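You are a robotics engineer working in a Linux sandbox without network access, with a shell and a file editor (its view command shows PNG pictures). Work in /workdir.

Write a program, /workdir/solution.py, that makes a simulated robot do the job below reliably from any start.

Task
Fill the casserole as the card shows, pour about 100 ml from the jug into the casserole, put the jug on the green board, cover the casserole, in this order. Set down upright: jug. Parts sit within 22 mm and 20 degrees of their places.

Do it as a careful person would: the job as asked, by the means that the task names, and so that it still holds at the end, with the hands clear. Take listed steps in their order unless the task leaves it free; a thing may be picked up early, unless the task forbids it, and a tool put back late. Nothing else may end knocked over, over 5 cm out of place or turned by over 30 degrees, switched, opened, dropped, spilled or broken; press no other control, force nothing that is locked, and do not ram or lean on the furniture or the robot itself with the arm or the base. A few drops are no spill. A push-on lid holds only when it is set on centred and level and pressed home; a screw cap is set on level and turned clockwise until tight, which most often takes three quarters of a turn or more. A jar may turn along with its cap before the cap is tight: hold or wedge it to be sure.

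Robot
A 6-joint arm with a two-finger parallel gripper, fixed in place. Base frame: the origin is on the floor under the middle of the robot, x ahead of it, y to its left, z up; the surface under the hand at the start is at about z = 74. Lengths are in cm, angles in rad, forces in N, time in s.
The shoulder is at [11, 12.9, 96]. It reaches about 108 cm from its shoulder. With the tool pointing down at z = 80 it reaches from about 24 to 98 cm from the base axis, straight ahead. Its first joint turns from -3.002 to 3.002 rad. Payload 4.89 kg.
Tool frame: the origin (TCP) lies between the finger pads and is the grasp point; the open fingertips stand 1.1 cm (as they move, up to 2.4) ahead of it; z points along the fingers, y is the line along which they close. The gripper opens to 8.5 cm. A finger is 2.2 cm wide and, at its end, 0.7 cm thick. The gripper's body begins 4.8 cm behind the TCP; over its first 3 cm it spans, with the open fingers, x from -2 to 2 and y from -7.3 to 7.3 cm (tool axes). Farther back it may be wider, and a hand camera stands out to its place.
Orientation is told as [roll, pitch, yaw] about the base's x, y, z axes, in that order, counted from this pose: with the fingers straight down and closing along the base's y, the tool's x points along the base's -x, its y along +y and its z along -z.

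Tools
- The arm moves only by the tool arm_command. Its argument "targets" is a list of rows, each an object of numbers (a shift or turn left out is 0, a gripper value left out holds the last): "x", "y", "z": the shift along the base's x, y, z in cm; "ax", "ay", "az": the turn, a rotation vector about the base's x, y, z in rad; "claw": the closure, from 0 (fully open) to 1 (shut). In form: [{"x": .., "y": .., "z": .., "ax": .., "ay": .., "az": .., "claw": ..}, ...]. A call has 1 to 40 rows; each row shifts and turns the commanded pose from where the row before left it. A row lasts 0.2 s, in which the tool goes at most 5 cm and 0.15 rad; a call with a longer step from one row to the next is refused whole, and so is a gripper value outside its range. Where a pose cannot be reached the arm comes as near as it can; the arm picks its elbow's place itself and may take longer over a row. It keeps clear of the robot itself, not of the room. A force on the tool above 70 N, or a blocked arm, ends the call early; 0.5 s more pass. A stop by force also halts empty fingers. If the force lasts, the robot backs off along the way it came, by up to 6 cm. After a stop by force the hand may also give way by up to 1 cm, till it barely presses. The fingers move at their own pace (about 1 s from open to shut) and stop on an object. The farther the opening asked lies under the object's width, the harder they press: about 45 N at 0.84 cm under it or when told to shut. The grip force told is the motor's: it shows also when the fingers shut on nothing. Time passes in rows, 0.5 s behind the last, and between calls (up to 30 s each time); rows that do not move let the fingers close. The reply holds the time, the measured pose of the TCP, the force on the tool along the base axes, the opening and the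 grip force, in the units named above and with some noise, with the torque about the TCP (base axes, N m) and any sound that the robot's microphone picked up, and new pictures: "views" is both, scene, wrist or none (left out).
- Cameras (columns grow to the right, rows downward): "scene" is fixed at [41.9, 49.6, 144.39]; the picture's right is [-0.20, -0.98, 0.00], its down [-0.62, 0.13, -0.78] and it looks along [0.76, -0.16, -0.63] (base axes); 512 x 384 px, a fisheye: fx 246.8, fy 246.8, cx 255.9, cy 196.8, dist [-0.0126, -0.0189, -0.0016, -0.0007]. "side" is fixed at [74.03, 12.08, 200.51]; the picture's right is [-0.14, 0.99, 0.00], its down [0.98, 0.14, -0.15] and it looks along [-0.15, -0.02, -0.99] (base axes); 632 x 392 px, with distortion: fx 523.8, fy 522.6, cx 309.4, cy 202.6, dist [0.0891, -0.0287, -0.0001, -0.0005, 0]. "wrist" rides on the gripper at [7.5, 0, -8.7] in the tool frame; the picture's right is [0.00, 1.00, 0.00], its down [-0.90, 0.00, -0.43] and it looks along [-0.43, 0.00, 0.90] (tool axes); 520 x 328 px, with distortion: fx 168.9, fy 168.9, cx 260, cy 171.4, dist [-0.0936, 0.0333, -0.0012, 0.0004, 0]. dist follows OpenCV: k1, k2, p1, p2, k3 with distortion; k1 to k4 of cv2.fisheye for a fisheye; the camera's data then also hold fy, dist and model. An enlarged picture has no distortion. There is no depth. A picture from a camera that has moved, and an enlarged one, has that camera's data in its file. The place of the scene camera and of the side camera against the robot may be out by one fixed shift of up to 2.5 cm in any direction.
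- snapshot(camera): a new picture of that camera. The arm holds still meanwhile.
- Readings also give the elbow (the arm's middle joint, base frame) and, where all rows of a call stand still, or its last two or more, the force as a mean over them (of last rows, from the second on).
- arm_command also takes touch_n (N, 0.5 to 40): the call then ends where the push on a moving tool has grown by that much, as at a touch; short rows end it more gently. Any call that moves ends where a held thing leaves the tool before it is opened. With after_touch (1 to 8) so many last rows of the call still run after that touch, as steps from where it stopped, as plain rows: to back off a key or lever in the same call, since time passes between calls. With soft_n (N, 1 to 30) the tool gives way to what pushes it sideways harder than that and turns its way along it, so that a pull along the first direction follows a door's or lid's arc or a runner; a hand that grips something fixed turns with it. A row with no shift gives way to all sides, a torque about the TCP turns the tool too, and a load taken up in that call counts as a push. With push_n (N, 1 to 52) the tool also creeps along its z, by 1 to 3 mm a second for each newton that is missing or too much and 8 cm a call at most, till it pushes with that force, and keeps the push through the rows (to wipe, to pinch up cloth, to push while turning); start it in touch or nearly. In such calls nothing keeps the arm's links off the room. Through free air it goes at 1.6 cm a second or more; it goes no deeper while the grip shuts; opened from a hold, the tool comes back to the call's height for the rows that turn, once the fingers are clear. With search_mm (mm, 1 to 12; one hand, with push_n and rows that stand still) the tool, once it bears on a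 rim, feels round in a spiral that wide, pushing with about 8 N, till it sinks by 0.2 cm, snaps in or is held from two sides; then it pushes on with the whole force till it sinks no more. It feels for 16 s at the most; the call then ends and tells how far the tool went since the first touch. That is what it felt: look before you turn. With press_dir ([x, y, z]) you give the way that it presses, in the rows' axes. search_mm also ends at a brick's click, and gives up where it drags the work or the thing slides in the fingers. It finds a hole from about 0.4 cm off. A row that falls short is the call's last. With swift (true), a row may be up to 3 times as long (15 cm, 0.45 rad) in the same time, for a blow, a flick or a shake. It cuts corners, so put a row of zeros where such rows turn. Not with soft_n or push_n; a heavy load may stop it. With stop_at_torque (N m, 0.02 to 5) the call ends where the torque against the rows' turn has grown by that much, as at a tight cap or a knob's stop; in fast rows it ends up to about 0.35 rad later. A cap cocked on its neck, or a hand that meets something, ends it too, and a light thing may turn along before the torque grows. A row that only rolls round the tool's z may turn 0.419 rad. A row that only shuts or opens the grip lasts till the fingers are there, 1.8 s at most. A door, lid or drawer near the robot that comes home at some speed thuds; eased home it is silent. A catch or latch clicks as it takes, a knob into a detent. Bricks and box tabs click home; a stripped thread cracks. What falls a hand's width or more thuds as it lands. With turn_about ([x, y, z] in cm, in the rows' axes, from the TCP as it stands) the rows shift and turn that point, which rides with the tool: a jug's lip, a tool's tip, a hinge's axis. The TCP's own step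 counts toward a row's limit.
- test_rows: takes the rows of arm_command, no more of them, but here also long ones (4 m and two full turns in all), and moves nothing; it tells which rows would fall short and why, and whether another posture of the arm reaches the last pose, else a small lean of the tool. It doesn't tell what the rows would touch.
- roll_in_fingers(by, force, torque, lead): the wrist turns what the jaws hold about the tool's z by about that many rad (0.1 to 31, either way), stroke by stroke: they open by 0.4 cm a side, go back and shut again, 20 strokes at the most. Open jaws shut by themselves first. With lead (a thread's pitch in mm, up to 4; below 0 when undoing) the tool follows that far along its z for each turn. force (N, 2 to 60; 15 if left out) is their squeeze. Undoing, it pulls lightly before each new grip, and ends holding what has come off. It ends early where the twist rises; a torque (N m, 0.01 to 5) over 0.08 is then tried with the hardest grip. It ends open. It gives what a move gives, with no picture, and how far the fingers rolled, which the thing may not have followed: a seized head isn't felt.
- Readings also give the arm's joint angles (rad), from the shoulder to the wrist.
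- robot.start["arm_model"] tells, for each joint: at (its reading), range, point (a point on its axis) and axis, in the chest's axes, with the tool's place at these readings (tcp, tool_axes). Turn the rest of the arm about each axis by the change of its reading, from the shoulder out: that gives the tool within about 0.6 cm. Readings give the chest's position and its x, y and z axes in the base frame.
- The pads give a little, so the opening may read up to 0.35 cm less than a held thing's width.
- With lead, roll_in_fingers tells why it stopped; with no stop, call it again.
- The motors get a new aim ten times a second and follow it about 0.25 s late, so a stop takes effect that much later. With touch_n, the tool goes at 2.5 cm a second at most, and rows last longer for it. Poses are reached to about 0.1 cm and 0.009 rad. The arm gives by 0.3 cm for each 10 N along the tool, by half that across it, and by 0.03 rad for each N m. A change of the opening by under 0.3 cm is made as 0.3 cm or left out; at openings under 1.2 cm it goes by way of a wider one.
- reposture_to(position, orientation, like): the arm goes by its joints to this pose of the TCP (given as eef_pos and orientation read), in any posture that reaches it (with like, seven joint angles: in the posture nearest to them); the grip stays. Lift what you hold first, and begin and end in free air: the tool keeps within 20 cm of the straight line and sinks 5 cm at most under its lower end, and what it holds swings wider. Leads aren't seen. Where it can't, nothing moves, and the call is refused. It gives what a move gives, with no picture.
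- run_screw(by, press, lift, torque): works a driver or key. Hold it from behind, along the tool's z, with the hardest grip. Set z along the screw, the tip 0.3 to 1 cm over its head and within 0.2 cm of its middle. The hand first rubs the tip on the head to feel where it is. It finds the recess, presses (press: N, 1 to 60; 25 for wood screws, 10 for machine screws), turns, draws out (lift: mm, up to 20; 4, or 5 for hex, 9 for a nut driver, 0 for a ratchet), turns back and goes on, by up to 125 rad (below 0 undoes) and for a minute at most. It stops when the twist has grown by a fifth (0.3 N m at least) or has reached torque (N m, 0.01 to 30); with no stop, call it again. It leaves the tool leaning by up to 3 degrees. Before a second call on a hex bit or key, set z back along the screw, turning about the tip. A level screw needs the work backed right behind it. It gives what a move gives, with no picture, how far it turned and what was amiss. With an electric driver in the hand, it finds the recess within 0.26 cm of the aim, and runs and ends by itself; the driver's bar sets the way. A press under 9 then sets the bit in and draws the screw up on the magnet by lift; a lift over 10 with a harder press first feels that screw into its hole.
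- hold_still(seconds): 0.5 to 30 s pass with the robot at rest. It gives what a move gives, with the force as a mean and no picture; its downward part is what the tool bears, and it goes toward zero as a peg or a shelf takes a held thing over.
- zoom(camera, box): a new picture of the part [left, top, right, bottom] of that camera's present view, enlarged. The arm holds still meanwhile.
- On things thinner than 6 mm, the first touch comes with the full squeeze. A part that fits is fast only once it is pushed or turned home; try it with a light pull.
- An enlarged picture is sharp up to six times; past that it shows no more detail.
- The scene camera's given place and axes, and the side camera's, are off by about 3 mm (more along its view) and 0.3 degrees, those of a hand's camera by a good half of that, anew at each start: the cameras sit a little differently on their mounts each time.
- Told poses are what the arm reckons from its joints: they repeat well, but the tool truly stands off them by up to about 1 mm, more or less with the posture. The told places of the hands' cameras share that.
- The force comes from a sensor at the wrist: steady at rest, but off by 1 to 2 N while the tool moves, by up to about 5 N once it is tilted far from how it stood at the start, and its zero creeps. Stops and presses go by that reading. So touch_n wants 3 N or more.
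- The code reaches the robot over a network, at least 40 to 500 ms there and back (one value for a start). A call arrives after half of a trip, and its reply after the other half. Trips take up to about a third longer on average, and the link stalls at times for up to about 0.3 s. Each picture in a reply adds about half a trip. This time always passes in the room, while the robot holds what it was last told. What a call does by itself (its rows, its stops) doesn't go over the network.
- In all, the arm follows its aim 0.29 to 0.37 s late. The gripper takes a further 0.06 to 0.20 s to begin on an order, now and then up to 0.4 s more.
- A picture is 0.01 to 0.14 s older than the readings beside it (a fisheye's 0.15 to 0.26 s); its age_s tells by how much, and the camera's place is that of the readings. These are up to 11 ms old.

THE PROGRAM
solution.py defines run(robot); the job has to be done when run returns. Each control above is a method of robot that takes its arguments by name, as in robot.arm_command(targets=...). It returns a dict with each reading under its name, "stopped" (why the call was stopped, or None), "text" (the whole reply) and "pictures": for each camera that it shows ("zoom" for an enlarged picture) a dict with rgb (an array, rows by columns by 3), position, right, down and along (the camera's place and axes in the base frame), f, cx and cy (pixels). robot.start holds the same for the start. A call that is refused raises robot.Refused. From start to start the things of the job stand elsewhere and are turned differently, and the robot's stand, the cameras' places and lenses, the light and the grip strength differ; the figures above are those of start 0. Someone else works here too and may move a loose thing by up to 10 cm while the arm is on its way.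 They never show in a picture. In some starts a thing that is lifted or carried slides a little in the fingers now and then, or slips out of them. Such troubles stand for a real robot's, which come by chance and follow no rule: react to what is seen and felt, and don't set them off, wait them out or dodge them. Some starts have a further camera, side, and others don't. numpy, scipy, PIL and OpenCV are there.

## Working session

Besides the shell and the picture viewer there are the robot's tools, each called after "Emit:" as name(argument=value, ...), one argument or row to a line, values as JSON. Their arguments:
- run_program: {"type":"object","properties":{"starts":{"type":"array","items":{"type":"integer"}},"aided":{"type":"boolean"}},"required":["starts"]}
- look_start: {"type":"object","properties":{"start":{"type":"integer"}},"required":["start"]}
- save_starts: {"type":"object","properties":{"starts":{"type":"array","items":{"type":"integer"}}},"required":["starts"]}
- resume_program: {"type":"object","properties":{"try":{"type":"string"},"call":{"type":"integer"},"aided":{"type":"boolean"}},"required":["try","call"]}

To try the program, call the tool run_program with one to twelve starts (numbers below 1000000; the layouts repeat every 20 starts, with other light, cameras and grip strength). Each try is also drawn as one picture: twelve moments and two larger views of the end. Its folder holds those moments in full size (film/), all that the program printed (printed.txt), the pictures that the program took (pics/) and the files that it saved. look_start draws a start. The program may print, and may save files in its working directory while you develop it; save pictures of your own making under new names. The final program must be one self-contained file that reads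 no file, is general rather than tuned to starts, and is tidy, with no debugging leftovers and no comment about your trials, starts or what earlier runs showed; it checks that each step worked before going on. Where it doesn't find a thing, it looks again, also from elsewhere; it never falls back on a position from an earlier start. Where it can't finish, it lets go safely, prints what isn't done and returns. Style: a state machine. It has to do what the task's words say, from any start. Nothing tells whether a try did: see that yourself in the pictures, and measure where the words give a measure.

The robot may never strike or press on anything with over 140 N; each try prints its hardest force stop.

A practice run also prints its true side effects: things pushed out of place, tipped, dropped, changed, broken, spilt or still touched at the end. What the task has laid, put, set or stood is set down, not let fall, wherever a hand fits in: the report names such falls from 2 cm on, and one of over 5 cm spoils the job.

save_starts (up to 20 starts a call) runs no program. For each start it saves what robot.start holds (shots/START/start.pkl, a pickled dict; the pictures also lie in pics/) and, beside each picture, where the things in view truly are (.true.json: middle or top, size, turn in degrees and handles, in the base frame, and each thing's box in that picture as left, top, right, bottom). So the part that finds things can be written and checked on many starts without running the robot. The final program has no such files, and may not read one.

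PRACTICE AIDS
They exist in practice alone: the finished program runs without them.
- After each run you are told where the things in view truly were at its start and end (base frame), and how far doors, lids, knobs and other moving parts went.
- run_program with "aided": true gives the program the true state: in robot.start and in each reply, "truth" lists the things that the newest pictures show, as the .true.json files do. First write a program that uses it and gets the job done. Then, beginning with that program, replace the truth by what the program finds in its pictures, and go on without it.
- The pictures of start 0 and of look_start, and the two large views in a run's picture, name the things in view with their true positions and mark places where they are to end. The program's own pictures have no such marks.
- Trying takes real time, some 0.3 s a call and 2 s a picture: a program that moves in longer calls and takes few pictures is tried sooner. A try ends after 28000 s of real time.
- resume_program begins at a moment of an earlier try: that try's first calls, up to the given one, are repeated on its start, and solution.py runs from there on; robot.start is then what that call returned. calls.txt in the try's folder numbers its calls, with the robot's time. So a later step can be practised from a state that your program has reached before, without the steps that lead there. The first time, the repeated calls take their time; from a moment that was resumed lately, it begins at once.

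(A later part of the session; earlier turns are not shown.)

```bash
cd /workdir && cat src/c_motion.py src/d_plan.py
```

```text
# ---------------------------------------------------------------- the arm

class Arm:
    """The robot's controls in terms of poses and openings, with the latest readings."""

    def __init__(self, robot):
        self.robot = robot
        self.note(robot.start)
        self.opening = self.asked = self.width
        self.lens = robot.start['pictures']['wrist']
        self.mount = self.axes.T @ np.column_stack([self.lens['position'] - self.pose.xyz, self.lens['right'],
                                                    self.lens['down'], self.lens['along']])
        self.grey, self.trim = neutral_grey(self.lens['rgb']), np.zeros(3)
        model = robot.start['arm_model']
        points, axes = np.array(model['point']), np.array(model['axis'])
        self.link = abs((points[6] - points[5]) @ axes[5])
        centre = points[5] + axes[5] * ((points[6] - points[5]) @ axes[5])
        self.base = points[0] + robot.start['chest position']
        self.length = np.linalg.norm(model['tcp'] - centre)
        self.offset = (centre - points[0]) @ axes[1]
        self.stretch = sum(np.linalg.norm(np.cross(points[b] - points[a], axes[1])) for a, b in ((1, 3), (3, 4)))
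        self.twist_limit = model['range'][6][1] - 0.08

    def note(self, reply):
        self.axes = Rotation.from_euler('xyz', reply['orientation']).as_matrix() @ FINGERS_DOWN
        yaw, roll, pitch = Rotation.from_matrix(self.axes @ FINGERS_DOWN).as_euler('ZXY')
        wound = reply['joint angles'][0] - reply['joint angles'][-1]
        self.pose = Pose(np.array(reply['eef_pos'], float), wound + wrap(yaw - wound), -pitch, roll)
        self.width, self.squeeze = reply['grip_width'], reply['gripper_force']
        self.force = np.array(reply['ft_force'], float)
        return reply['stopped']

    def azimuth(self, xy):
        return bearing(at(xy, 0) - self.base)

    def wrist(self, pose):
        """The wrist's three corners at a pose, and whether the arm gets there with some room to spare."""
        axes = tool_axes(pose)
        centre = pose.xyz - self.length * axes[:, 2]
        radius = max(distance(centre, self.base), self.offset)
        slew = self.azimuth(centre) - np.arcsin(self.offset / radius)
        side = heading(slew + np.pi / 2)
        link = np.cross(axes[:, 2], side)
        bend = np.linalg.norm(link)
        corner = centre - self.link * link / max(bend, 1e-6)
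        forearm = corner - self.offset * side
        twist = np.arctan2(-link @ axes[:, 1], -link @ axes[:, 0])
        twist = pose.yaw - slew + wrap(twist - pose.yaw + slew)
        reached = (15 < np.linalg.norm(forearm - self.base) < self.stretch - 0.7 and bend > 0.45
                   and np.linalg.norm(forearm - self.base + 10 * UP) > 22 and abs(twist) < self.twist_limit)
        return np.array([centre, corner, forearm]), reached

    def reaches(self, *poses):
        return all(self.wrist(pose)[1] for pose in poses)

    def balls(self, pose, width, load=()):
        """The hand, the wrist and a load (balls in the tool frame) as balls in the room."""
        own = np.vstack([hand_balls(width), *load])
        return np.vstack([np.c_[own[:, :3] @ tool_axes(pose).T + pose.xyz, own[:, 3]],
                          np.c_[self.wrist(pose)[0], [6.0, 7.0, 7.5]]])

    def follow(self, poses, width=None, rest=1, **options):
        """Go through poses that lie a row apart. Tells why the arm stopped early, if it did."""
        rows, xyz, axes = [], self.pose.xyz, self.axes
        for pose in poses:
            step = np.r_[pose.xyz - xyz, Rotation.from_matrix(tool_axes(pose) @ axes.T).as_rotvec()]
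            rows.append(dict(zip(('x', 'y', 'z', 'ax', 'ay', 'az'), map(float, step))))
            xyz, axes = pose.xyz, tool_axes(pose)
        if width is not None:
            rows[0].update(self.claw(width))
        rows += [{'x': 0.0}] * rest
        for first in range(0, len(rows), 40):
            stopped = self.note(self.robot.arm_command(targets=rows[first:first + 40], **options))
            if stopped:
                return stopped
        return None

    def move(self, *poses, step=4.5, width=None, gently=False):
        """Go through free air along straight lines."""
        stopped = self.follow(path([self.pose, *poses], step, gently), width)
        if stopped or np.linalg.norm(self.pose.xyz - poses[-1].xyz) > 1.5:
            raise Disturbed(f'the arm did not get there ({stopped})')

    def feel(self, pose, step=0.2, force=3.0):
        """Go slowly towards a pose. Tells whether something was touched on the way."""
        return bool(self.follow(path([self.pose, pose], step), rest=0, touch_n=force))

    def claw(self, width):
        self.asked = float(np.clip(width, 0, self.opening))
        return {'claw': 1 - self.asked / self.opening}

    def grip(self, width):
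        self.note(self.robot.arm_command(targets=[self.claw(width), {'x': 0.0}]))

    def press(self, force, **options):
        """Bear down on what is touched."""
        self.note(self.robot.arm_command(targets=[{'x': 0.0}] * 5, push_n=force, press_dir=[0, 0, -1], **options))

    def holds(self):
        return self.squeeze > 2 and self.width > self.asked + 0.05

    def view(self, picture):
        picture = dict(picture, position=picture['position'] + self.axes @ self.trim)
        return View(picture, self.grey, self.pose.xyz, self.axes, self.width)

    def overview(self):
        return self.view(self.robot.snapshot(camera='wrist')['pictures']['wrist'])

    def look(self, points):
        """An enlarged view of the part of the room that the points span."""
        place, right, down, along = (self.axes @ self.mount).T
        camera = dict(self.lens, position=self.pose.xyz + place, right=right, down=down, along=along)
        spots, size = pixels(camera, points), np.array(self.lens['rgb'].shape[1::-1])
        low, high = np.clip(spots.min(0), 0, size), np.clip(spots.max(0), 0, size)
        if (high - low).min() < 10:
            return self.overview()
        half = np.maximum((high - low) / 2, size / 12)
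        middle = np.clip((low + high) / 2, half, size - half)
        box = [float(edge) for edge in np.r_[middle - half, middle + half]]
        return self.view(self.robot.zoom(camera='wrist', box=box)['pictures']['zoom'])

    def overhead(self, xy, z, back=0.0, pitch=0.0, yaw=None):
        """The pose with the camera at height z, a little back from a place and no farther out than the arm reaches."""
        outward = self.azimuth(xy)
        pose = Pose(at(xy, z), outward if yaw is None else yaw, pitch)
        pose = shifted(pose, -back * heading(pose.yaw) - tool_axes(pose) @ self.mount[:, 0])
        for _ in range(40):
            if self.reaches(pose) or distance(pose.xyz, self.base) < 50:
                break
            pose = shifted(pose, -heading(outward))
        return pose


def path(poses, step, gently=False):
    """Straight lines through poses, cut into rows; gently starts and ends each line slowly."""
    rows = []
    for first, last in zip(poses, poses[1:]):
        angle = np.linalg.norm([abs(last.yaw - first.yaw) + abs(last.roll - first.roll) / 2, last.pitch - first.pitch,
                                last.roll - first.roll])
        count = max(np.linalg.norm(last.xyz - first.xyz) / step, angle / min(0.135, 0.06 * step), 1e-3)
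        count = int(np.ceil(1.6 * count + 2 * min(count, 1) if gently else count))
        parts = np.arange(1, count + 1) / count
        rows += [between(first, last, part) for part in ((1 - np.cos(np.pi * parts)) / 2 if gently else parts)]
    return rows


# ---------------------------------------------------------------- the room

class Room:
    """Where the things were last seen, and how much room they leave."""

    def __init__(self):
        self.table = TABLE_GUESS
        self.pot = self.card = self.board = self.jug = self.lid = None
        self.loose, self.filled = [], []

    def goal(self, place):
        """A place of the recipe as the piece that is to stand there."""
        xy = self.pot.xy + (turn(self.pot.yaw * UP) @ [place.x, place.y, 0])[:2]
        return Piece(place.kind, xy, self.table + POT_FLOOR + place.rise, self.pot.yaw + place.yaw, 1.0)

    def without(self, piece):
        """The room as it would be with a loose piece gone."""
        room = copy.copy(self)
        room.loose = [other for other in self.loose if other is not piece]
        return room

    def in_pot(self, xy):
        return distance(xy, self.pot.xy) < POT_INNER

    def astray(self, piece):
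        """Whether a loose piece is in the casserole, where it cannot be told how it lies."""
        return piece.kind in TUMBLERS and self.in_pot(piece.xy)

    def on_board(self, xy, margin=0.0):
        board = self.board
        return bool(board) and block_gap(at(xy, 0), board.xy, -99, 99, np.array(BOARD_SIZE) / 2, board.yaw, 0) < -margin

    def on_card(self, xy):
        ahead, aside, _ = at(xy - self.card.xy, 0) @ turn(self.card.yaw * UP)
        return ahead > 0 and abs(aside) < CARD_WIDTH / 2

    def free_spots(self, piece):
        """The roomiest places on the board for a piece, as (room, xy)."""
        board, spots = self.board, []
        reach = np.array(BOARD_SIZE) / 2 - piece.kind.half[0] - 1.5
        for x, y in itertools.product(np.linspace(-reach[0], reach[0], 7), np.linspace(-reach[1], reach[1], 6)):
            xy = board.xy + (turn(board.yaw * UP) @ [x, y, 0])[:2]
            gaps = [piece_gap(other, at(xy, board.z + 0.5)) for other in self.loose if other is not piece]
            spots.append((min(gaps, default=99) - piece.kind.half[0], xy))
        return sorted(spots, key=lambda spot: 0.02 * np.hypot(*spot[1]) - min(spot[0], 6))[:14]

    def ground(self, kind, xy):
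        """The height at which a piece would stand at a place."""
        if not self.in_pot(xy):
            return self.table + BOARD_TOP * self.on_board(xy)
        joints = [self.goal(place) for place in self.filled if place.kind is BEEF and kind is not BEEF]
        return self.table + POT_FLOOR + height(BEEF) * any(piece_gap(joint, at(xy, joint.z + 2)) < 0 for joint in joints)

    def gap(self, balls, without=None, pieces=True):
        """The least distance between balls and the things, leaving out the one that is being handled."""
        points, table, pot = balls[:, :3], self.table, self.pot
        gaps = [points[:, 2] - table + 1.0]
        if pot:
            radius, rise = np.linalg.norm(points[:, :2] - pot.xy, axis=1), points[:, 2] - table
            wall = POT_INNER - np.clip(1 - rise / POT_HEIGHT, 0, 1)
            handles = block_gap(points, pot.xy, table + 6.4, table + 8, (POT_HANDLE, 4.4), pot.yaw or 0.0, 1)
            if self.in_pot(np.median(points, 0)):
                gaps.append(corner_gap(wall - radius, rise - POT_HEIGHT))
            else:
                gaps += [corner_gap(np.minimum(radius - POT_OUTER, SURVEYED - radius), rise - POT_HEIGHT), handles]
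        if self.card:
            ahead, aside, rise = ((points - at(self.card.xy, table)) @ turn(self.card.yaw * UP)).T
            face = rise * np.sin(CARD_LEAN) - ahead * np.cos(CARD_LEAN)
            gaps += [corner_gap(np.abs(aside) - CARD_WIDTH / 2, np.maximum(face, rise - CARD_HEIGHT)) - 0.7,
                     WALL_BEHIND_CARD - ahead]
        if self.jug and without is not self.jug:
            gaps.append(block_gap(points, self.jug.xy, table, self.jug.z + JUG_HEIGHT, (JUG_HANDLE, JUG_HANDLE)))
        if self.lid and without is not self.lid:
            gaps += [block_gap(points, self.lid.xy, self.lid.z, self.lid.z + top, (radius, radius))
                     for radius, top in ((LID_OUTER, 1.5), (9, 3.0), (KNOB_RADIUS, KNOB_TOP))]
        if pieces:
            placed = [self.goal(place) for place in self.filled]
            gaps += [piece_gap(piece, points) for piece in self.loose + placed if piece is not without]
        return float((np.min(gaps, 0) - balls[:, 3]).min())


# ---------------------------------------------------------------- planning grasps

LEANS = (0, 0.08, 0.14, 0.2, -0.1, 0.28, -0.2, 0.36, -0.3, 0.45, 0.55, 0.65)
LOWEST_PITCH, HIGHEST_PITCH, TOPPLE = np.radians([-60, 45, 46])

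# How a piece is taken and, unless it goes to its place in the casserole, where it is put and how far it is rolled there.
Move = namedtuple('Move', 'cost piece take gape put drag', defaults=(None, 0.0))


def cheapest(options):
    return min(filter(None, options), key=itemgetter(0), default=None)


def pinch(piece, yaw, pitch, roll):
    """The pose with the pads round a piece and the fingertips just over its foot."""
    axes, half = tool_axes(Pose(UP, yaw, pitch, roll)), piece.kind.half[1]
    tip = fingertip(2 * half)
    lowest = min((axes @ [x, y, tip])[2] for x in (-1.1, 1.1) for y in (-half - 0.5, half + 0.5))
    tips = piece.kind.tips if abs(pitch) < 0.5 else min(piece.kind.tips, 0.25)
    return Pose(at(piece.xy - axes[:2, 2] * (tip - 0.8), piece.z + tips - lowest), yaw, pitch, roll)


def girth(piece, yaw):
    """How wide a piece is at most between fingers with a heading."""
    lengthwise = piece.tilt or abs(wrap(yaw - piece.yaw, np.pi)) > 0.5
    return 2 * piece.kind.half[0 if lengthwise else 1]


def hand_yaws(arm, xy, first, count):
    outward = arm.azimuth(xy)
    return outward + wrap(first + 2 * np.pi * np.arange(count) / count - outward)


def crowding(arm, room, pose, width, without=None):
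    """A cost for coming down on a pose with little room; infinite if it is out of reach or a large thing is in the way."""
    if not arm.reaches(pose, shifted(pose, 11 * UP)):
        return np.inf
    balls = np.vstack([arm.balls(shifted(pose, rise * UP), width) for rise in (0, 2, 5)])
    gap = room.gap(balls, without)
    if gap < -0.1 and room.gap(balls, without, pieces=False) < -0.1:
        return np.inf
    return 4 * max(0.4 - gap, 0) + 0.3 * max(1 - gap, 0)


def plan_take(arm, room, piece, pose, failed):
    """Taking a piece in a pose, with the fingers wide or narrow; None if out of reach. failed lists (xy, yaw) tried."""
    tried = sum(distance(xy, piece.xy) < 1.5 and abs(wrap(pose.yaw - yaw, np.pi)) < 0.4 for xy, yaw in failed)
    awkward = 0.15 * abs(pose.yaw - arm.azimuth(piece.xy)) + 3 * abs(pose.roll) + tried
    gapes = [(girth(piece, pose.yaw) + play, cost) for play, cost in ((1.8, 0), (0.9, 0.2))]
    move = cheapest(Move(awkward + cost + crowding(arm, room, pose, gape, piece), piece, pose, gape) for gape, cost in gapes)
    return move if move.cost < np.inf else None


def plain_takes(arm, room, piece, failed, crosswise=False):
    """The ways to take a piece with the hand as upright as the reach allows, cheapest first."""
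    outward, moves = arm.azimuth(piece.xy), []
    if piece.kind.oriented or piece.tilt:
        yaws = hand_yaws(arm, piece.xy, piece.yaw, 4 if crosswise and piece.kind in (POTATO, CHUNK) else 2)
    else:
        yaws = hand_yaws(arm, piece.xy, outward, 12)
    for yaw in yaws:
        poses = (pinch(piece, yaw, lean * np.cos(outward - yaw), lean * np.sin(outward - yaw)) for lean in LEANS)
        reached = itertools.islice(filter(None, (plan_take(arm, room, piece, pose, failed) for pose in poses)), 3)
        moves.append(cheapest(move._replace(cost=move.cost + 2 * abs(move.take.pitch)) for move in reached))
    return sorted(filter(None, moves), key=itemgetter(0))


def stray_takes(arm, room, piece, failed):
    """The ways to take a piece out of the casserole, with the hand leaning away from the wall, cheapest first."""
    radial, moves = bearing(piece.xy - room.pot.xy), []
    for yaw, lean in itertools.product(hand_yaws(arm, piece.xy, radial, 12), (0, 0.15, 0.3)):
        pitch, roll = lean * np.cos(radial - yaw), lean * np.sin(radial - yaw)
        pose = shifted(pinch(piece, yaw, pitch, roll), -2 * pitch * heading(yaw))
        moves.append(plan_take(arm, room, piece, pose, failed))
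    return sorted(filter(None, moves), key=itemgetter(0))


def swing_takes(arm, room, piece, failed):
    """The ways to take a tipped piece so that pitching the hand sets it upright or nearly so, as (move, swing)."""
    tilts, options = [piece.tilt], []
    if piece.kind.colour is ORANGE:
        tilts.append(piece.tilt - np.pi)
    elif piece.tilt == np.pi:
        tilts.append(-np.pi)
    for tilt, (yaw, sense) in itertools.product(tilts, zip(hand_yaws(arm, piece.xy, piece.yaw, 2), (1, -1))):
        size, way = min(abs(tilt), HIGHEST_PITCH - LOWEST_PITCH), sense * np.sign(tilt)
        for low in {LOWEST_PITCH, HIGHEST_PITCH - size, np.clip(-0.6 * size, LOWEST_PITCH, HIGHEST_PITCH - size)}:
            move = plan_take(arm, room, piece, pinch(piece, yaw, low + size * (way < 0), 0.0), failed)
            if move and (abs(tilt) - size < 0.35 or piece.kind.colour is not ORANGE):
                drag = -3.5 * way * (abs(tilt) - size > 0.6)
                options.append((move._replace(cost=move.cost + 0.3 * abs(low + 0.55 * size), drag=drag), way * size))
    return sorted(options, key=lambda option: option[0].cost)


def plan_place(arm, room, goal, take):
    """The cheapest pose for setting what was taken in a pose on its place in the casserole, as (cost, pose), or None."""
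    first, count = (goal.yaw, 2) if goal.kind.oriented else (bearing(goal.xy - room.pot.xy), 12)
    options = []
    for yaw in hand_yaws(arm, goal.xy, first, count):
        put = pinch(goal, yaw, take.pitch, 0.0 if goal.kind is BEEF else take.roll)
        twist = abs(yaw - take.yaw) + abs(yaw - arm.azimuth(goal.xy))
        options.append((crowding(arm, room, put, 2 * goal.kind.half[1] + RELEASE) + 0.03 * twist, put))
    return cheapest(option for option in options if option[0] < np.inf)


def plan_direct(arm, room, piece, goal, failed):
    """The best way to take an upright piece straight to its place, or None."""
    plans = [(move, plan_place(arm, room, goal, move.take)) for move in plain_takes(arm, room, piece, failed)[:3]]
    best = cheapest((move.cost + put[0], move) for move, put in plans if put)


def plan_aside(arm, room, move, swing=0.0):
    """A move completed by the best free place on the board, where a piece still tipped can be set upright; or None."""
    piece, take, options = move.piece, move.take, []
    for space, xy in room.free_spots(piece):
        for yaw in hand_yaws(arm, xy, take.yaw, 12):
            goal = piece._replace(xy=xy, z=room.board.z, yaw=piece.yaw + yaw - take.yaw)
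            put = pinch(goal, yaw, take.pitch + swing, take.roll)
            end = shifted(put, move.drag * heading(yaw))
            cost = max(crowding(arm, room, pose, move.gape, piece) for pose in [put] + [end] * bool(move.drag))
            cost += 0.5 * max(2 - space, 0) + 0.05 * abs(yaw - take.yaw) + 9 * (not room.on_board(end.xyz[:2]))
            options.append((cost + 2 * (not swing and distance(xy, piece.xy) < 3), put, goal))
    options = sorted((option for option in options if option[0] < np.inf), key=itemgetter(0))
    if piece.tilt and not swing:
        rest = room.without(piece)
        options = [(cost + min([after.cost for after, _ in swing_takes(arm, rest, goal, ())], default=9), put)
                   for cost, put, goal in options[:120:2]]
    best = cheapest(options)
    return best and move._replace(cost=move.cost + best[0], put=best[1])


def plan_topple(arm, room, move):
    """A move that sets a joint, which was taken on its side, down so aslant that it falls flat; or None."""
    return cheapest(plan_aside(arm, room, move._replace(take=move.take._replace(pitch=0.0, roll=roll)))
                    for roll in (TOPPLE, -TOPPLE))


def plan_detour(arm, room, piece, failed):
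    """The best move that prepares a piece: setting it upright, or setting it or its nearest neighbour aside; or None."""
    if room.astray(piece):
        return cheapest(plan_aside(arm, room, move) for move in stray_takes(arm, room, piece, failed)[:2])
    swings = swing_takes(arm, room, piece, failed) if piece.tilt else []
    best = cheapest(plan_aside(arm, room, move, swing) for move, swing in swings[:3])
    neighbours = [other for other in room.loose if other is not piece and piece_gap(other, at(piece.xy, other.z)) < 5.5]
    neighbours.sort(key=lambda other: piece_gap(other, at(piece.xy, other.z)))
    for extra, other in zip((1.0, 1.5, 1.7), [piece] + neighbours):
        for move in plain_takes(arm, room, other, failed, crosswise=True)[:1]:
            if not best or move.cost + extra < best.cost:
                best = cheapest([best, plan_aside(arm, room, move._replace(cost=move.cost + extra))])
    return best


def backed_off(pose, length):
    return shifted(pose, -length * tool_axes(pose)[:, 2])


def plan_jug_grasp(arm, room, xy, z, yaws, pitches):
    """A slanted pose with the TCP on the jug's axis that can be entered along the fingers, or None."""
    options, outward = [], arm.azimuth(xy)
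    for yaw, pitch in itertools.product(outward + wrap(np.array(yaws) - outward), pitches):
        pose = Pose(at(xy, z + JUG_GRIP), yaw, pitch)
        way = [pose, backed_off(pose, 4), backed_off(pose, 9), shifted(pose, 11 * UP)]
        if arm.reaches(*way):
            gap = min(room.gap(arm.balls(each, arm.opening), room.jug) for each in way)
            options.append((3 * max(2 - gap, 0) - pitch + 0.2 * abs(yaw - arm.pose.yaw), gap, pose))
    _, gap, pose = min(options, key=itemgetter(0), default=(0, 0, None))
    return pose if gap > 0.3 else None


def pouring(room, upright, sag, tilt):
    """The pose with the jug tilted forward, its lip just over a free part of the casserole's floor.

    upright is the hand's pose with the jug upright, and sag how far the jug has slid down in the fingers.
    """
    lip = tool_axes(upright).T @ (JUG_OUTER * heading(upright.yaw) + (JUG_HEIGHT - JUG_GRIP - sag) * UP)
    pose = Pose(at(room.pot.xy, room.table + max(7.2 + JUG_HEIGHT * np.cos(tilt), POT_HEIGHT + 1)), upright.yaw,
                upright.pitch - tilt)
    return shifted(pose, 4.5 * heading(upright.yaw) - tool_axes(pose) @ lip)


def plan_pour(arm, room, upright, sag):
    """The hand's upright pose from which to pour, best along the gap between the joints; None if there is none."""
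    options, outward = [], arm.azimuth(room.pot.xy)
    for off in np.radians(np.arange(0, 360, 10)):
        pose = upright._replace(yaw=outward + wrap(room.pot.yaw + off - outward))
        way = [pouring(room, pose, sag, tilt) for tilt in np.linspace(0, MOST_TILT, 7)]
        if arm.reaches(*way):
            gap = min(room.gap(arm.balls(each, arm.width), room.jug) for each in way)
            options.append((3 * max(1.5 - gap, 0) + abs(wrap(off, np.pi)) + 0.15 * abs(pose.yaw - upright.yaw), way[0]))
    return min(options, key=itemgetter(0), default=(0, None))[1]


def knob_pose(lid, yaw, pitch):
    pose = Pose(at(lid.xy, lid.z + KNOB_UNDER + 0.6), yaw, pitch)
    return backed_off(pose, fingertip(2 * KNOB_RADIUS) - 1.1)
```

```bash
cd /workdir && sed -n 1,380p src/e_job.py
```

```text
# ---------------------------------------------------------------- the job

class Job:
    """The state machine: each state does one step, checks it and returns the next state."""

    def __init__(self, robot):
        self.arm, self.room = Arm(robot), Room()
        self.tries, self.failed = Counter(), []
        self.held = self.taken = self.move = None
        self.first_ml, self.levels = None, []
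        self.sag = self.tilt = 0.0
        self.surveyed = self.counted = self.inspected = self.poured = self.jug_put = self.covered = False

    def attempt(self, what, most):
        self.tries[what] += 1
        if self.tries[what] > most:
            raise Unfinished(f'could not {what}')
        return self.tries[what]

    def missing(self):
        return [place for place in RECIPE if place not in self.room.filled]

    def decide(self):
        if self.held == 'jug':
            return self.put_jug if self.poured else self.gauge_wine
        if self.held == 'lid':
            return self.cover
        if self.held:
            return self.set_aside if self.move.put else self.place_piece
        if not self.surveyed:
            return self.find_casserole
        if any(piece.tilt is None for piece in self.room.loose):
            return self.examine_piece
        if self.missing():
            return self.choose_piece if self.counted else self.count_pieces
        if not self.inspected:
            return self.inspect_filling
        if not self.jug_put:
            return self.take_jug
        if not self.covered:
            return self.take_lid
        return self.finish

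    # ------------------------------------------------------------ moving about

    def aloft(self, pose):
        """A pose raised so that the hand and what it holds clear everything but the card."""
        hang = {'jug': JUG_GRIP + self.sag + 2.2, 'lid': KNOB_TOP + 3.5}.get(self.held, 5.5)
        return pose._replace(xyz=at(pose.xyz, max(pose.xyz[2], self.room.table + POT_HEIGHT + hang)))

    def load(self):
        """What is held, as balls in the tool frame."""
        if not self.held:
            return ()
        axes = tool_axes(self.taken)
        if self.held == 'jug':
            return [np.r_[(2.8 - JUG_GRIP - self.sag) * UP @ axes, 3.0]]
        if self.held == 'lid':
            return [np.r_[point @ axes, 1.5] for point in circle((0, 0), -KNOB_UNDER, LID_OUTER - 1.3, 24)]
        length, radius = self.held.half
        return [[side * (length - radius), 0, 3.3 - radius, radius] for side in (1, -1)]

    def clear(self, pose):
        """Whether the hand can stand in a pose with room to spare."""
        arm = self.arm
        return arm.reaches(pose) and self.room.gap(arm.balls(pose, arm.opening, self.load())) > 1.5

    def travel(self, goal, width=None):
        """Rise if need be, go across by a way that clears the things, and come down on a pose."""
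        arm, room = self.arm, self.room
        first, last = self.aloft(arm.pose), self.aloft(goal)
        middle = between(first, last, 0.5)
        inward = 0.3 * UP - heading(arm.azimuth(middle.xyz))
        ways = [[first, last]] + [[first, shifted(middle, pull * inward), last] for pull in (6, 12, 20)]
        ways += [[first, shifted(middle, 8 * UP)._replace(pitch=middle.pitch if self.held in ('jug', 'lid') else 0.0), last]]

        def flaws(way):
            poses = [first] + path(way, 4.5)
            gaps = [room.gap(arm.balls(pose, max(arm.width, width or 0), self.load())) for pose in poses]
            return max(min(1.2, gaps[0], gaps[-1]) - 0.1 - min(gaps), 0), not arm.reaches(*poses[1:-1])

        way = ways[0] if not any(flaws(ways[0])) else min(ways, key=flaws)
        way = [pose for pose, before in zip(way, [arm.pose] + way) if np.linalg.norm(pose.xyz - before.xyz) > 0.2]
        careful = self.held in ('jug', 'lid')
        arm.move(*way, goal, step=3.5 if careful else 4.5, width=width, gently=careful)

    def look_from(self, xy, rise, back, pitch=0.0, yaw=None):
        """Bring the camera over a place, or as near as there is room, the fingers wide open if they are empty."""
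        arm, room = self.arm, self.room
        poses = [arm.overhead(xy, room.table + rise, back + more, pitch, yaw) for more in (0, 4, 8, 12, 16)]
        self.travel(next(filter(self.clear, poses), poses[0]), None if self.held else arm.opening)

    def lookouts(self, *shifts):
        """Views of the table from high over the casserole, shifted to its right and towards the card."""
        pot = self.room.pot
        for right, ahead in shifts:
            self.look_from(pot.xy + (turn(pot.yaw * UP) @ [right, ahead, 0])[:2], 50, 8)
            yield self.arm.overview()

    def keep_hold(self):
        if not self.arm.holds():
            raise Disturbed('what was held has left the fingers')

    # ------------------------------------------------------------ finding the way about

    def find_casserole(self):
        arm, room = self.arm, self.room
        self.attempt('find the casserole', 6)
        here = Pose(at(arm.pose.xyz, max(arm.pose.xyz[2], room.table + 34)), arm.pose.yaw)
        poses = [here] + [here._replace(yaw=arm.azimuth(here.xyz) + side, pitch=0.3) for side in (0.9, 0, -0.9)]
        poses += [Pose(at(arm.base + 52 * heading(yaw), room.table + 44), yaw, 0.2) for yaw in (-0.3, -0.9, 0.2)]
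        for pose in filter(self.clear, poses):
            self.travel(pose)
            for xy in spot_pot(arm.overview(), room.table):
                pot = fit_pot(arm.look(circle(xy, room.table + 6, 20)), xy, room.table, 2.5, 1.0)
                if pot.quality > 0.7 and self.measure_casserole(pot.xy):
                    return self.decide if self.surveyed else self.find_card
        return self.find_casserole

    def measure_casserole(self, xy):
        """Take the casserole's place and turn from above. Tells whether it was there."""
        arm, room = self.arm, self.room
        for aside in (0, 0.6):
            self.look_from(xy, 40, 8, yaw=arm.azimuth(xy) + aside)
            view = arm.look(circle(xy, room.table + 4, 24))
            pot = fit_pot(view, xy, room.table, 2.5, 0.0 if self.surveyed else 2.0)
            if pot.quality > 0.7 and pot.yaw is not None:
                right = (room.card.yaw if room.card else arm.azimuth(pot.xy)) - np.pi / 2
                room.pot = pot._replace(yaw=right + wrap(pot.yaw - right, np.pi))
                arm.grey = table_grey(view, pot, arm.grey)
                return True
        return False

    def find_card(self):
        room = self.room
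        for back, aside in ((10, 0), (16, 0.3), (6, -0.3)):
            self.look_from(room.pot.xy, 40, back, 0.3, room.pot.yaw + np.pi / 2 + aside)
            card = find_card(self.arm.overview(), room.pot)
            if card and card.quality > 0.6:
                room.card = card
                return self.feel_floor
        return self.find_casserole

    def feel_floor(self):
        """Take the table's height from a touch on the floor of the empty casserole."""
        arm, room = self.arm, self.room
        expected = Pose(at(room.pot.xy, room.pot.z + POT_FLOOR + fingertip(2.0)), arm.pose.yaw)
        self.travel(self.aloft(expected), 2.0)
        if not self.casserole_in_place():
            return self.find_casserole
        arm.move(shifted(expected, 2.0 * UP), step=3.5)
        touched = arm.feel(shifted(expected, -2 * UP))
        table = arm.pose.xyz[2] - fingertip(arm.width) - POT_FLOOR
        if not touched or abs(table - room.pot.z) > 1.8:
            raise Disturbed('the floor of the casserole is not where it was seen')
        room.table, room.pot = table, room.pot._replace(z=table)
        return self.calibrate

    def calibrate(self):
        """Take the camera's offset on its mount from two views of the rim, with the hand turned either way."""
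        arm, room = self.arm, self.room
        rows, seen = [], []
        for aside in (-1.5, 1.5):
            self.look_from(room.pot.xy, 32, 0, yaw=arm.azimuth(room.pot.xy) + aside)
            pot = fit_pot(arm.look(circle(room.pot.xy, room.table + POT_HEIGHT, 16)), room.pot.xy, room.table, 1.2, 1.0)
            if pot.quality < 0.7:
                return self.find_casserole
            rows.append(np.c_[np.eye(3)[:, :2], arm.axes])
            seen.append(at(pot.xy, pot.z - room.table))
        solved = np.linalg.lstsq(np.vstack(rows), np.concatenate(seen), rcond=None)[0]
        arm.trim -= np.clip(solved[2:], -0.6, 0.6)
        room.pot, self.surveyed = room.pot._replace(xy=solved[:2]), True
        return self.decide

    def casserole_in_place(self):
        pot = track_pot(self.arm.overview(), self.room.pot)
        return bool(pot) and distance(pot.xy, self.room.pot.xy) < 1.0

    def survey_board(self):
        """Take the board's place from above. Gives the view."""
        arm, room = self.arm, self.room
        searched = (find_board(view, room.table) for view in self.lookouts((0, 0), (25, -8), (45, -15), (-20, -10)))
        for board in itertools.chain([room.board], searched):
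            for back in (10, 4):
                if board:
                    self.look_from(board.xy, 42, back, -0.05)
                    view = arm.look(circle(board.xy, room.table + 2, 25))
                    board = find_board(view, room.table)
                if board and board.quality > 0.8:
                    room.board = board
                    return view
        raise Unfinished('could not find the board')

    # ------------------------------------------------------------ keeping track of the pieces

    def note_pieces(self, view, xy, half, kinds=KINDS, most=None):
        """Renew the list of loose pieces for a round part of the room; those that are new there may have tipped over."""
        room, inside = self.room, self.room.in_pot(xy)
        goals = [room.goal(place) for place in room.filled]
        known = [piece for piece in room.loose
                 if distance(piece.xy, xy) < half and room.in_pot(piece.xy) == inside and piece.kind in kinds]
        seen = [piece for piece in find_pieces(view, xy, half, room.ground, kinds)
                if room.in_pot(piece.xy) == inside and not room.on_card(piece.xy)
                and all(distance(piece.xy, goal.xy) > 2 for goal in goals if goal.kind in alike(piece.kind))]
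        room.loose = [piece for piece in room.loose if not any(piece is old for old in known)]
        for piece in seen[:most]:
            old = next((old for old in known if old.kind in alike(piece.kind) and distance(old.xy, piece.xy) < 0.7), None)
            if self.move and piece.kind in TUMBLERS and not inside:
                piece = old or piece._replace(tilt=None)
            room.loose.append(piece)

    def lacking(self):
        """The kinds of which fewer are known to lie about than are still needed."""
        spare = Counter(piece.kind.colour for piece in self.room.loose)
        spare.subtract(place.kind.colour for place in self.missing())
        return [kind for kind in KINDS if spare[kind.colour] < 0]

    def count_pieces(self):
        """Look for the pieces on the board and, if some are lacking or one could not be placed, in the casserole."""
        room = self.room
        self.note_pieces(self.survey_board(), room.board.xy, 26)
        if self.move and (self.lacking() or self.tries[f'place {name_of(self.missing()[0])}']):
            self.look_into_casserole()
        self.counted = True
        return self.decide

    def search_piece(self):
        """Look for the next piece again, each time from somewhere else, and farther afield."""
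        arm, room, place = self.arm, self.room, self.missing()[0]
        tries, kinds = self.attempt(f'find {name_of(place)}', 12), alike(place.kind)
        if tries % 6 == 1:
            self.look_from(room.board.xy, 32, 6, -0.05, arm.azimuth(room.board.xy) + (0.7 if tries > 6 else -0.7))
            self.note_pieces(arm.look(circle(room.board.xy, room.table + 2, 24)), room.board.xy, 26, kinds)
            doubted = [kind for kind in kinds if kind is not place.kind]
            room.loose = [piece._replace(tilt=None) if piece.kind in doubted else piece for piece in room.loose]
        elif tries % 6 == 2:
            self.look_into_casserole()
        else:
            view = next(self.lookouts([(-22, -10), None, None, (22, -18), (62, -10), (0, -25)][tries % 6]))
            self.note_pieces(view, view.eye[:2] + 8 * heading(arm.pose.yaw)[:2], 30, kinds, most=3)
        return self.decide

    def examine_piece(self):
        """Find out from three sides how a piece lies that may have tipped over."""
        arm, room = self.arm, self.room
        self.attempt('tell how the pieces lie', 60)
        piece = next(piece for piece in room.loose if piece.tilt is None)
        yaw, views = arm.azimuth(piece.xy), []
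        for sides in ([1.2, 0.8, 0.3], [], [-1.2, -0.8, -0.3]):
            places = [piece.xy - 20 * heading(yaw + side)[:2] for side in sides]
            places += [piece.xy - back * heading(yaw)[:2] for back in (0, 6, 12, 18)]
            poses = [arm.overhead(xy, room.table + 24, yaw=yaw) for xy in places]
            self.travel(next(filter(self.clear, poses), poses[-1]), arm.opening)
            views.append(arm.look(circle(piece.xy, piece.z + 1.4, 4.5)))
        room.loose = [other for other in room.without(piece).loose if distance(other.xy, piece.xy) > 1.5]
        seen = fit_tumbled(views, piece)
        if seen and all(distance(seen.xy, other.xy) > 1.5 for other in room.loose if other.tilt is not None):
            room.loose.append(seen)
        return self.decide

    def in_place(self, view, place):
        goal = self.room.goal(place)
        seen = find_pieces(view, goal.xy, 3, lambda kind, xy: goal.z, alike(place.kind))
        return any(distance(piece.xy, goal.xy) < IN_PLACE for piece in seen)

    def look_into_casserole(self):
        """Strike off the places that are not filled as they should be, and note the pieces that lie astray."""
        arm, room = self.arm, self.room
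        topped = any(place.rise for place in room.filled)
        doubted = [place for place in room.filled if place.kind is not BEEF or not topped]
        for back, aside in ((6, 0.7), (6, -0.7), (1, 0)):
            self.look_from(room.pot.xy, 31, back, -0.15, arm.azimuth(room.pot.xy) + aside)
            view = arm.look(circle(room.pot.xy, room.table + 6, 15))
            pot = track_pot(view, room.pot)
            if not pot or distance(pot.xy, room.pot.xy) > 1.0:
                self.measure_casserole((pot or room.pot).xy)
                raise Disturbed('the casserole has moved')
            doubted = [place for place in doubted if not self.in_place(view, place)]
            if not doubted and not self.lacking():
                return
        room.filled = [place for place in room.filled if place not in doubted]
        room.loose = [piece for piece in room.loose if not room.in_pot(piece.xy)]
        self.note_pieces(view, room.pot.xy, POT_INNER, self.lacking())

    # ------------------------------------------------------------ filling

    def choose_piece(self):
        """Pick the next move: a stray in the casserole first, else the farthest piece that suits the next place."""
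        arm, room, place = self.arm, self.room, self.missing()[0]
        wanted = ([piece for piece in room.loose if room.in_pot(piece.xy)]
                  or [piece for piece in room.loose if piece.kind is place.kind])
        moves = [plan_direct(arm, room, piece, room.goal(place), self.failed)
                 for piece in wanted if piece.kind is place.kind and not piece.tilt and not room.astray(piece)]
        moves = [move for move in moves if move]
        easy = [move for move in moves if move.cost < 1.3 + 2 * abs(move.take.pitch) + 3 * abs(move.take.roll)]
        best = cheapest((move.cost - 0.05 * distance(move.piece.xy, arm.base) - 2 * move.piece.quality, move)
                        for move in easy)
        move = best[1] if best else cheapest(moves + [plan_detour(arm, room, piece, self.failed) for piece in wanted])
        if not move:
            room.loose = [piece for piece in room.loose if not any(piece is other for other in wanted)]
            return self.search_piece
        self.move = move
        return self.take_piece

    def sight_piece(self, piece):
        """The piece of that colour which is seen nearest to where a piece was, or None."""
        view = self.arm.look(circle(piece.xy, piece.z + 1, piece.kind.half[0] + 5))
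        seen = find_pieces(view, piece.xy, 3, lambda kind, xy: piece.z, alike(piece.kind))
        return min(seen, key=lambda other: distance(other.xy, piece.xy), default=None)

    def take_piece(self):
        arm, room, place, move = self.arm, self.room, self.missing()[0], self.move
        self.attempt(f'take {name_of(place)}', 14)
        piece, kind = move.piece, move.piece.kind
        self.travel(self.aloft(move.take), move.gape)
        room.loose = room.without(piece).loose
        if not piece.tilt and not room.astray(piece):
            seen = self.sight_piece(piece)
            if not seen or distance(seen.xy, piece.xy) > 1.2:
                raise Disturbed(f'the {kind.name} is no longer where it was')
            piece = piece._replace(xy=seen.xy, yaw=seen.yaw)
            if move.put:
                move = move._replace(take=shifted(move.take, at(piece.xy - move.piece.xy, 0)))
            else:
                move = plan_direct(arm, room, piece, room.goal(place), self.failed) or move
        self.move, self.taken = move._replace(piece=piece), move.take
        self.failed.append((piece.xy, move.take.yaw))
        arm.move(self.aloft(move.take), width=move.gape)
        if arm.feel(move.take, step=0.5, force=4) and arm.pose.xyz[2] > move.take.xyz[2] + 0.9:
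            raise Disturbed(f'the fingers met something over the {kind.name}')
        if kind not in TUMBLERS:
            seen = self.sight_piece(piece)
            if seen and distance(seen.xy, piece.xy) > 1.2:
                raise Disturbed(f'the {kind.name} has shifted between the fingers')
        arm.grip(girth(piece, move.take.yaw) - kind.squeeze)
        while arm.squeeze < 5 and arm.asked > kind.half[1]:
            arm.grip(arm.asked - 0.32)
        if not arm.holds():
            raise Disturbed(f'the fingers closed on no {kind.name}')
        self.held = kind
        self.failed.pop()
        if kind is BEEF and arm.width < height(BEEF) + 0.4:
            self.move = plan_topple(arm, room, self.move) or self.move
        arm.move(self.aloft(move.take), step=3)
        self.keep_hold()
        return self.decide

    def lower_piece(self, put):
        """Lower what is held until it touches down. Tells how much too high that was."""
        arm = self.arm
        arm.feel(shifted(put, 2.0 * UP), step=0.5, force=4)
        for _ in range(2):
            arm.feel(shifted(put, -1.0 * UP), step=0.28)
            self.keep_hold()
            if arm.pose.xyz[2] < put.xyz[2] + 0.5:
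                break
        return arm.pose.xyz[2] - put.xyz[2]

    def release_piece(self):
        arm = self.arm
        arm.grip(max(arm.width + 0.7, 2 * self.held.half[1] + RELEASE))
        self.held = None
        way_out = backed_off(arm.pose, 4) if abs(arm.pose.roll) > TOPPLE - 0.05 else arm.pose
        arm.move(way_out, self.aloft(way_out), step=3.5)

    def place_piece(self):
        arm, room, place = self.arm, self.room, self.missing()[0]
        self.attempt(f'place {name_of(place)}', 10)
        plan = plan_place(arm, room, room.goal(place), self.taken)
        if not plan:
            raise Unfinished(f'the place of {name_of(place)} is out of reach')
        put = plan[1]
        self.travel(self.aloft(put))
        self.keep_hold()
        if not self.casserole_in_place():
            return self.find_casserole
        if self.lower_piece(put) > 1.7:
            self.move = plan_aside(arm, room, self.move) or self.move._replace(put=self.taken)
```

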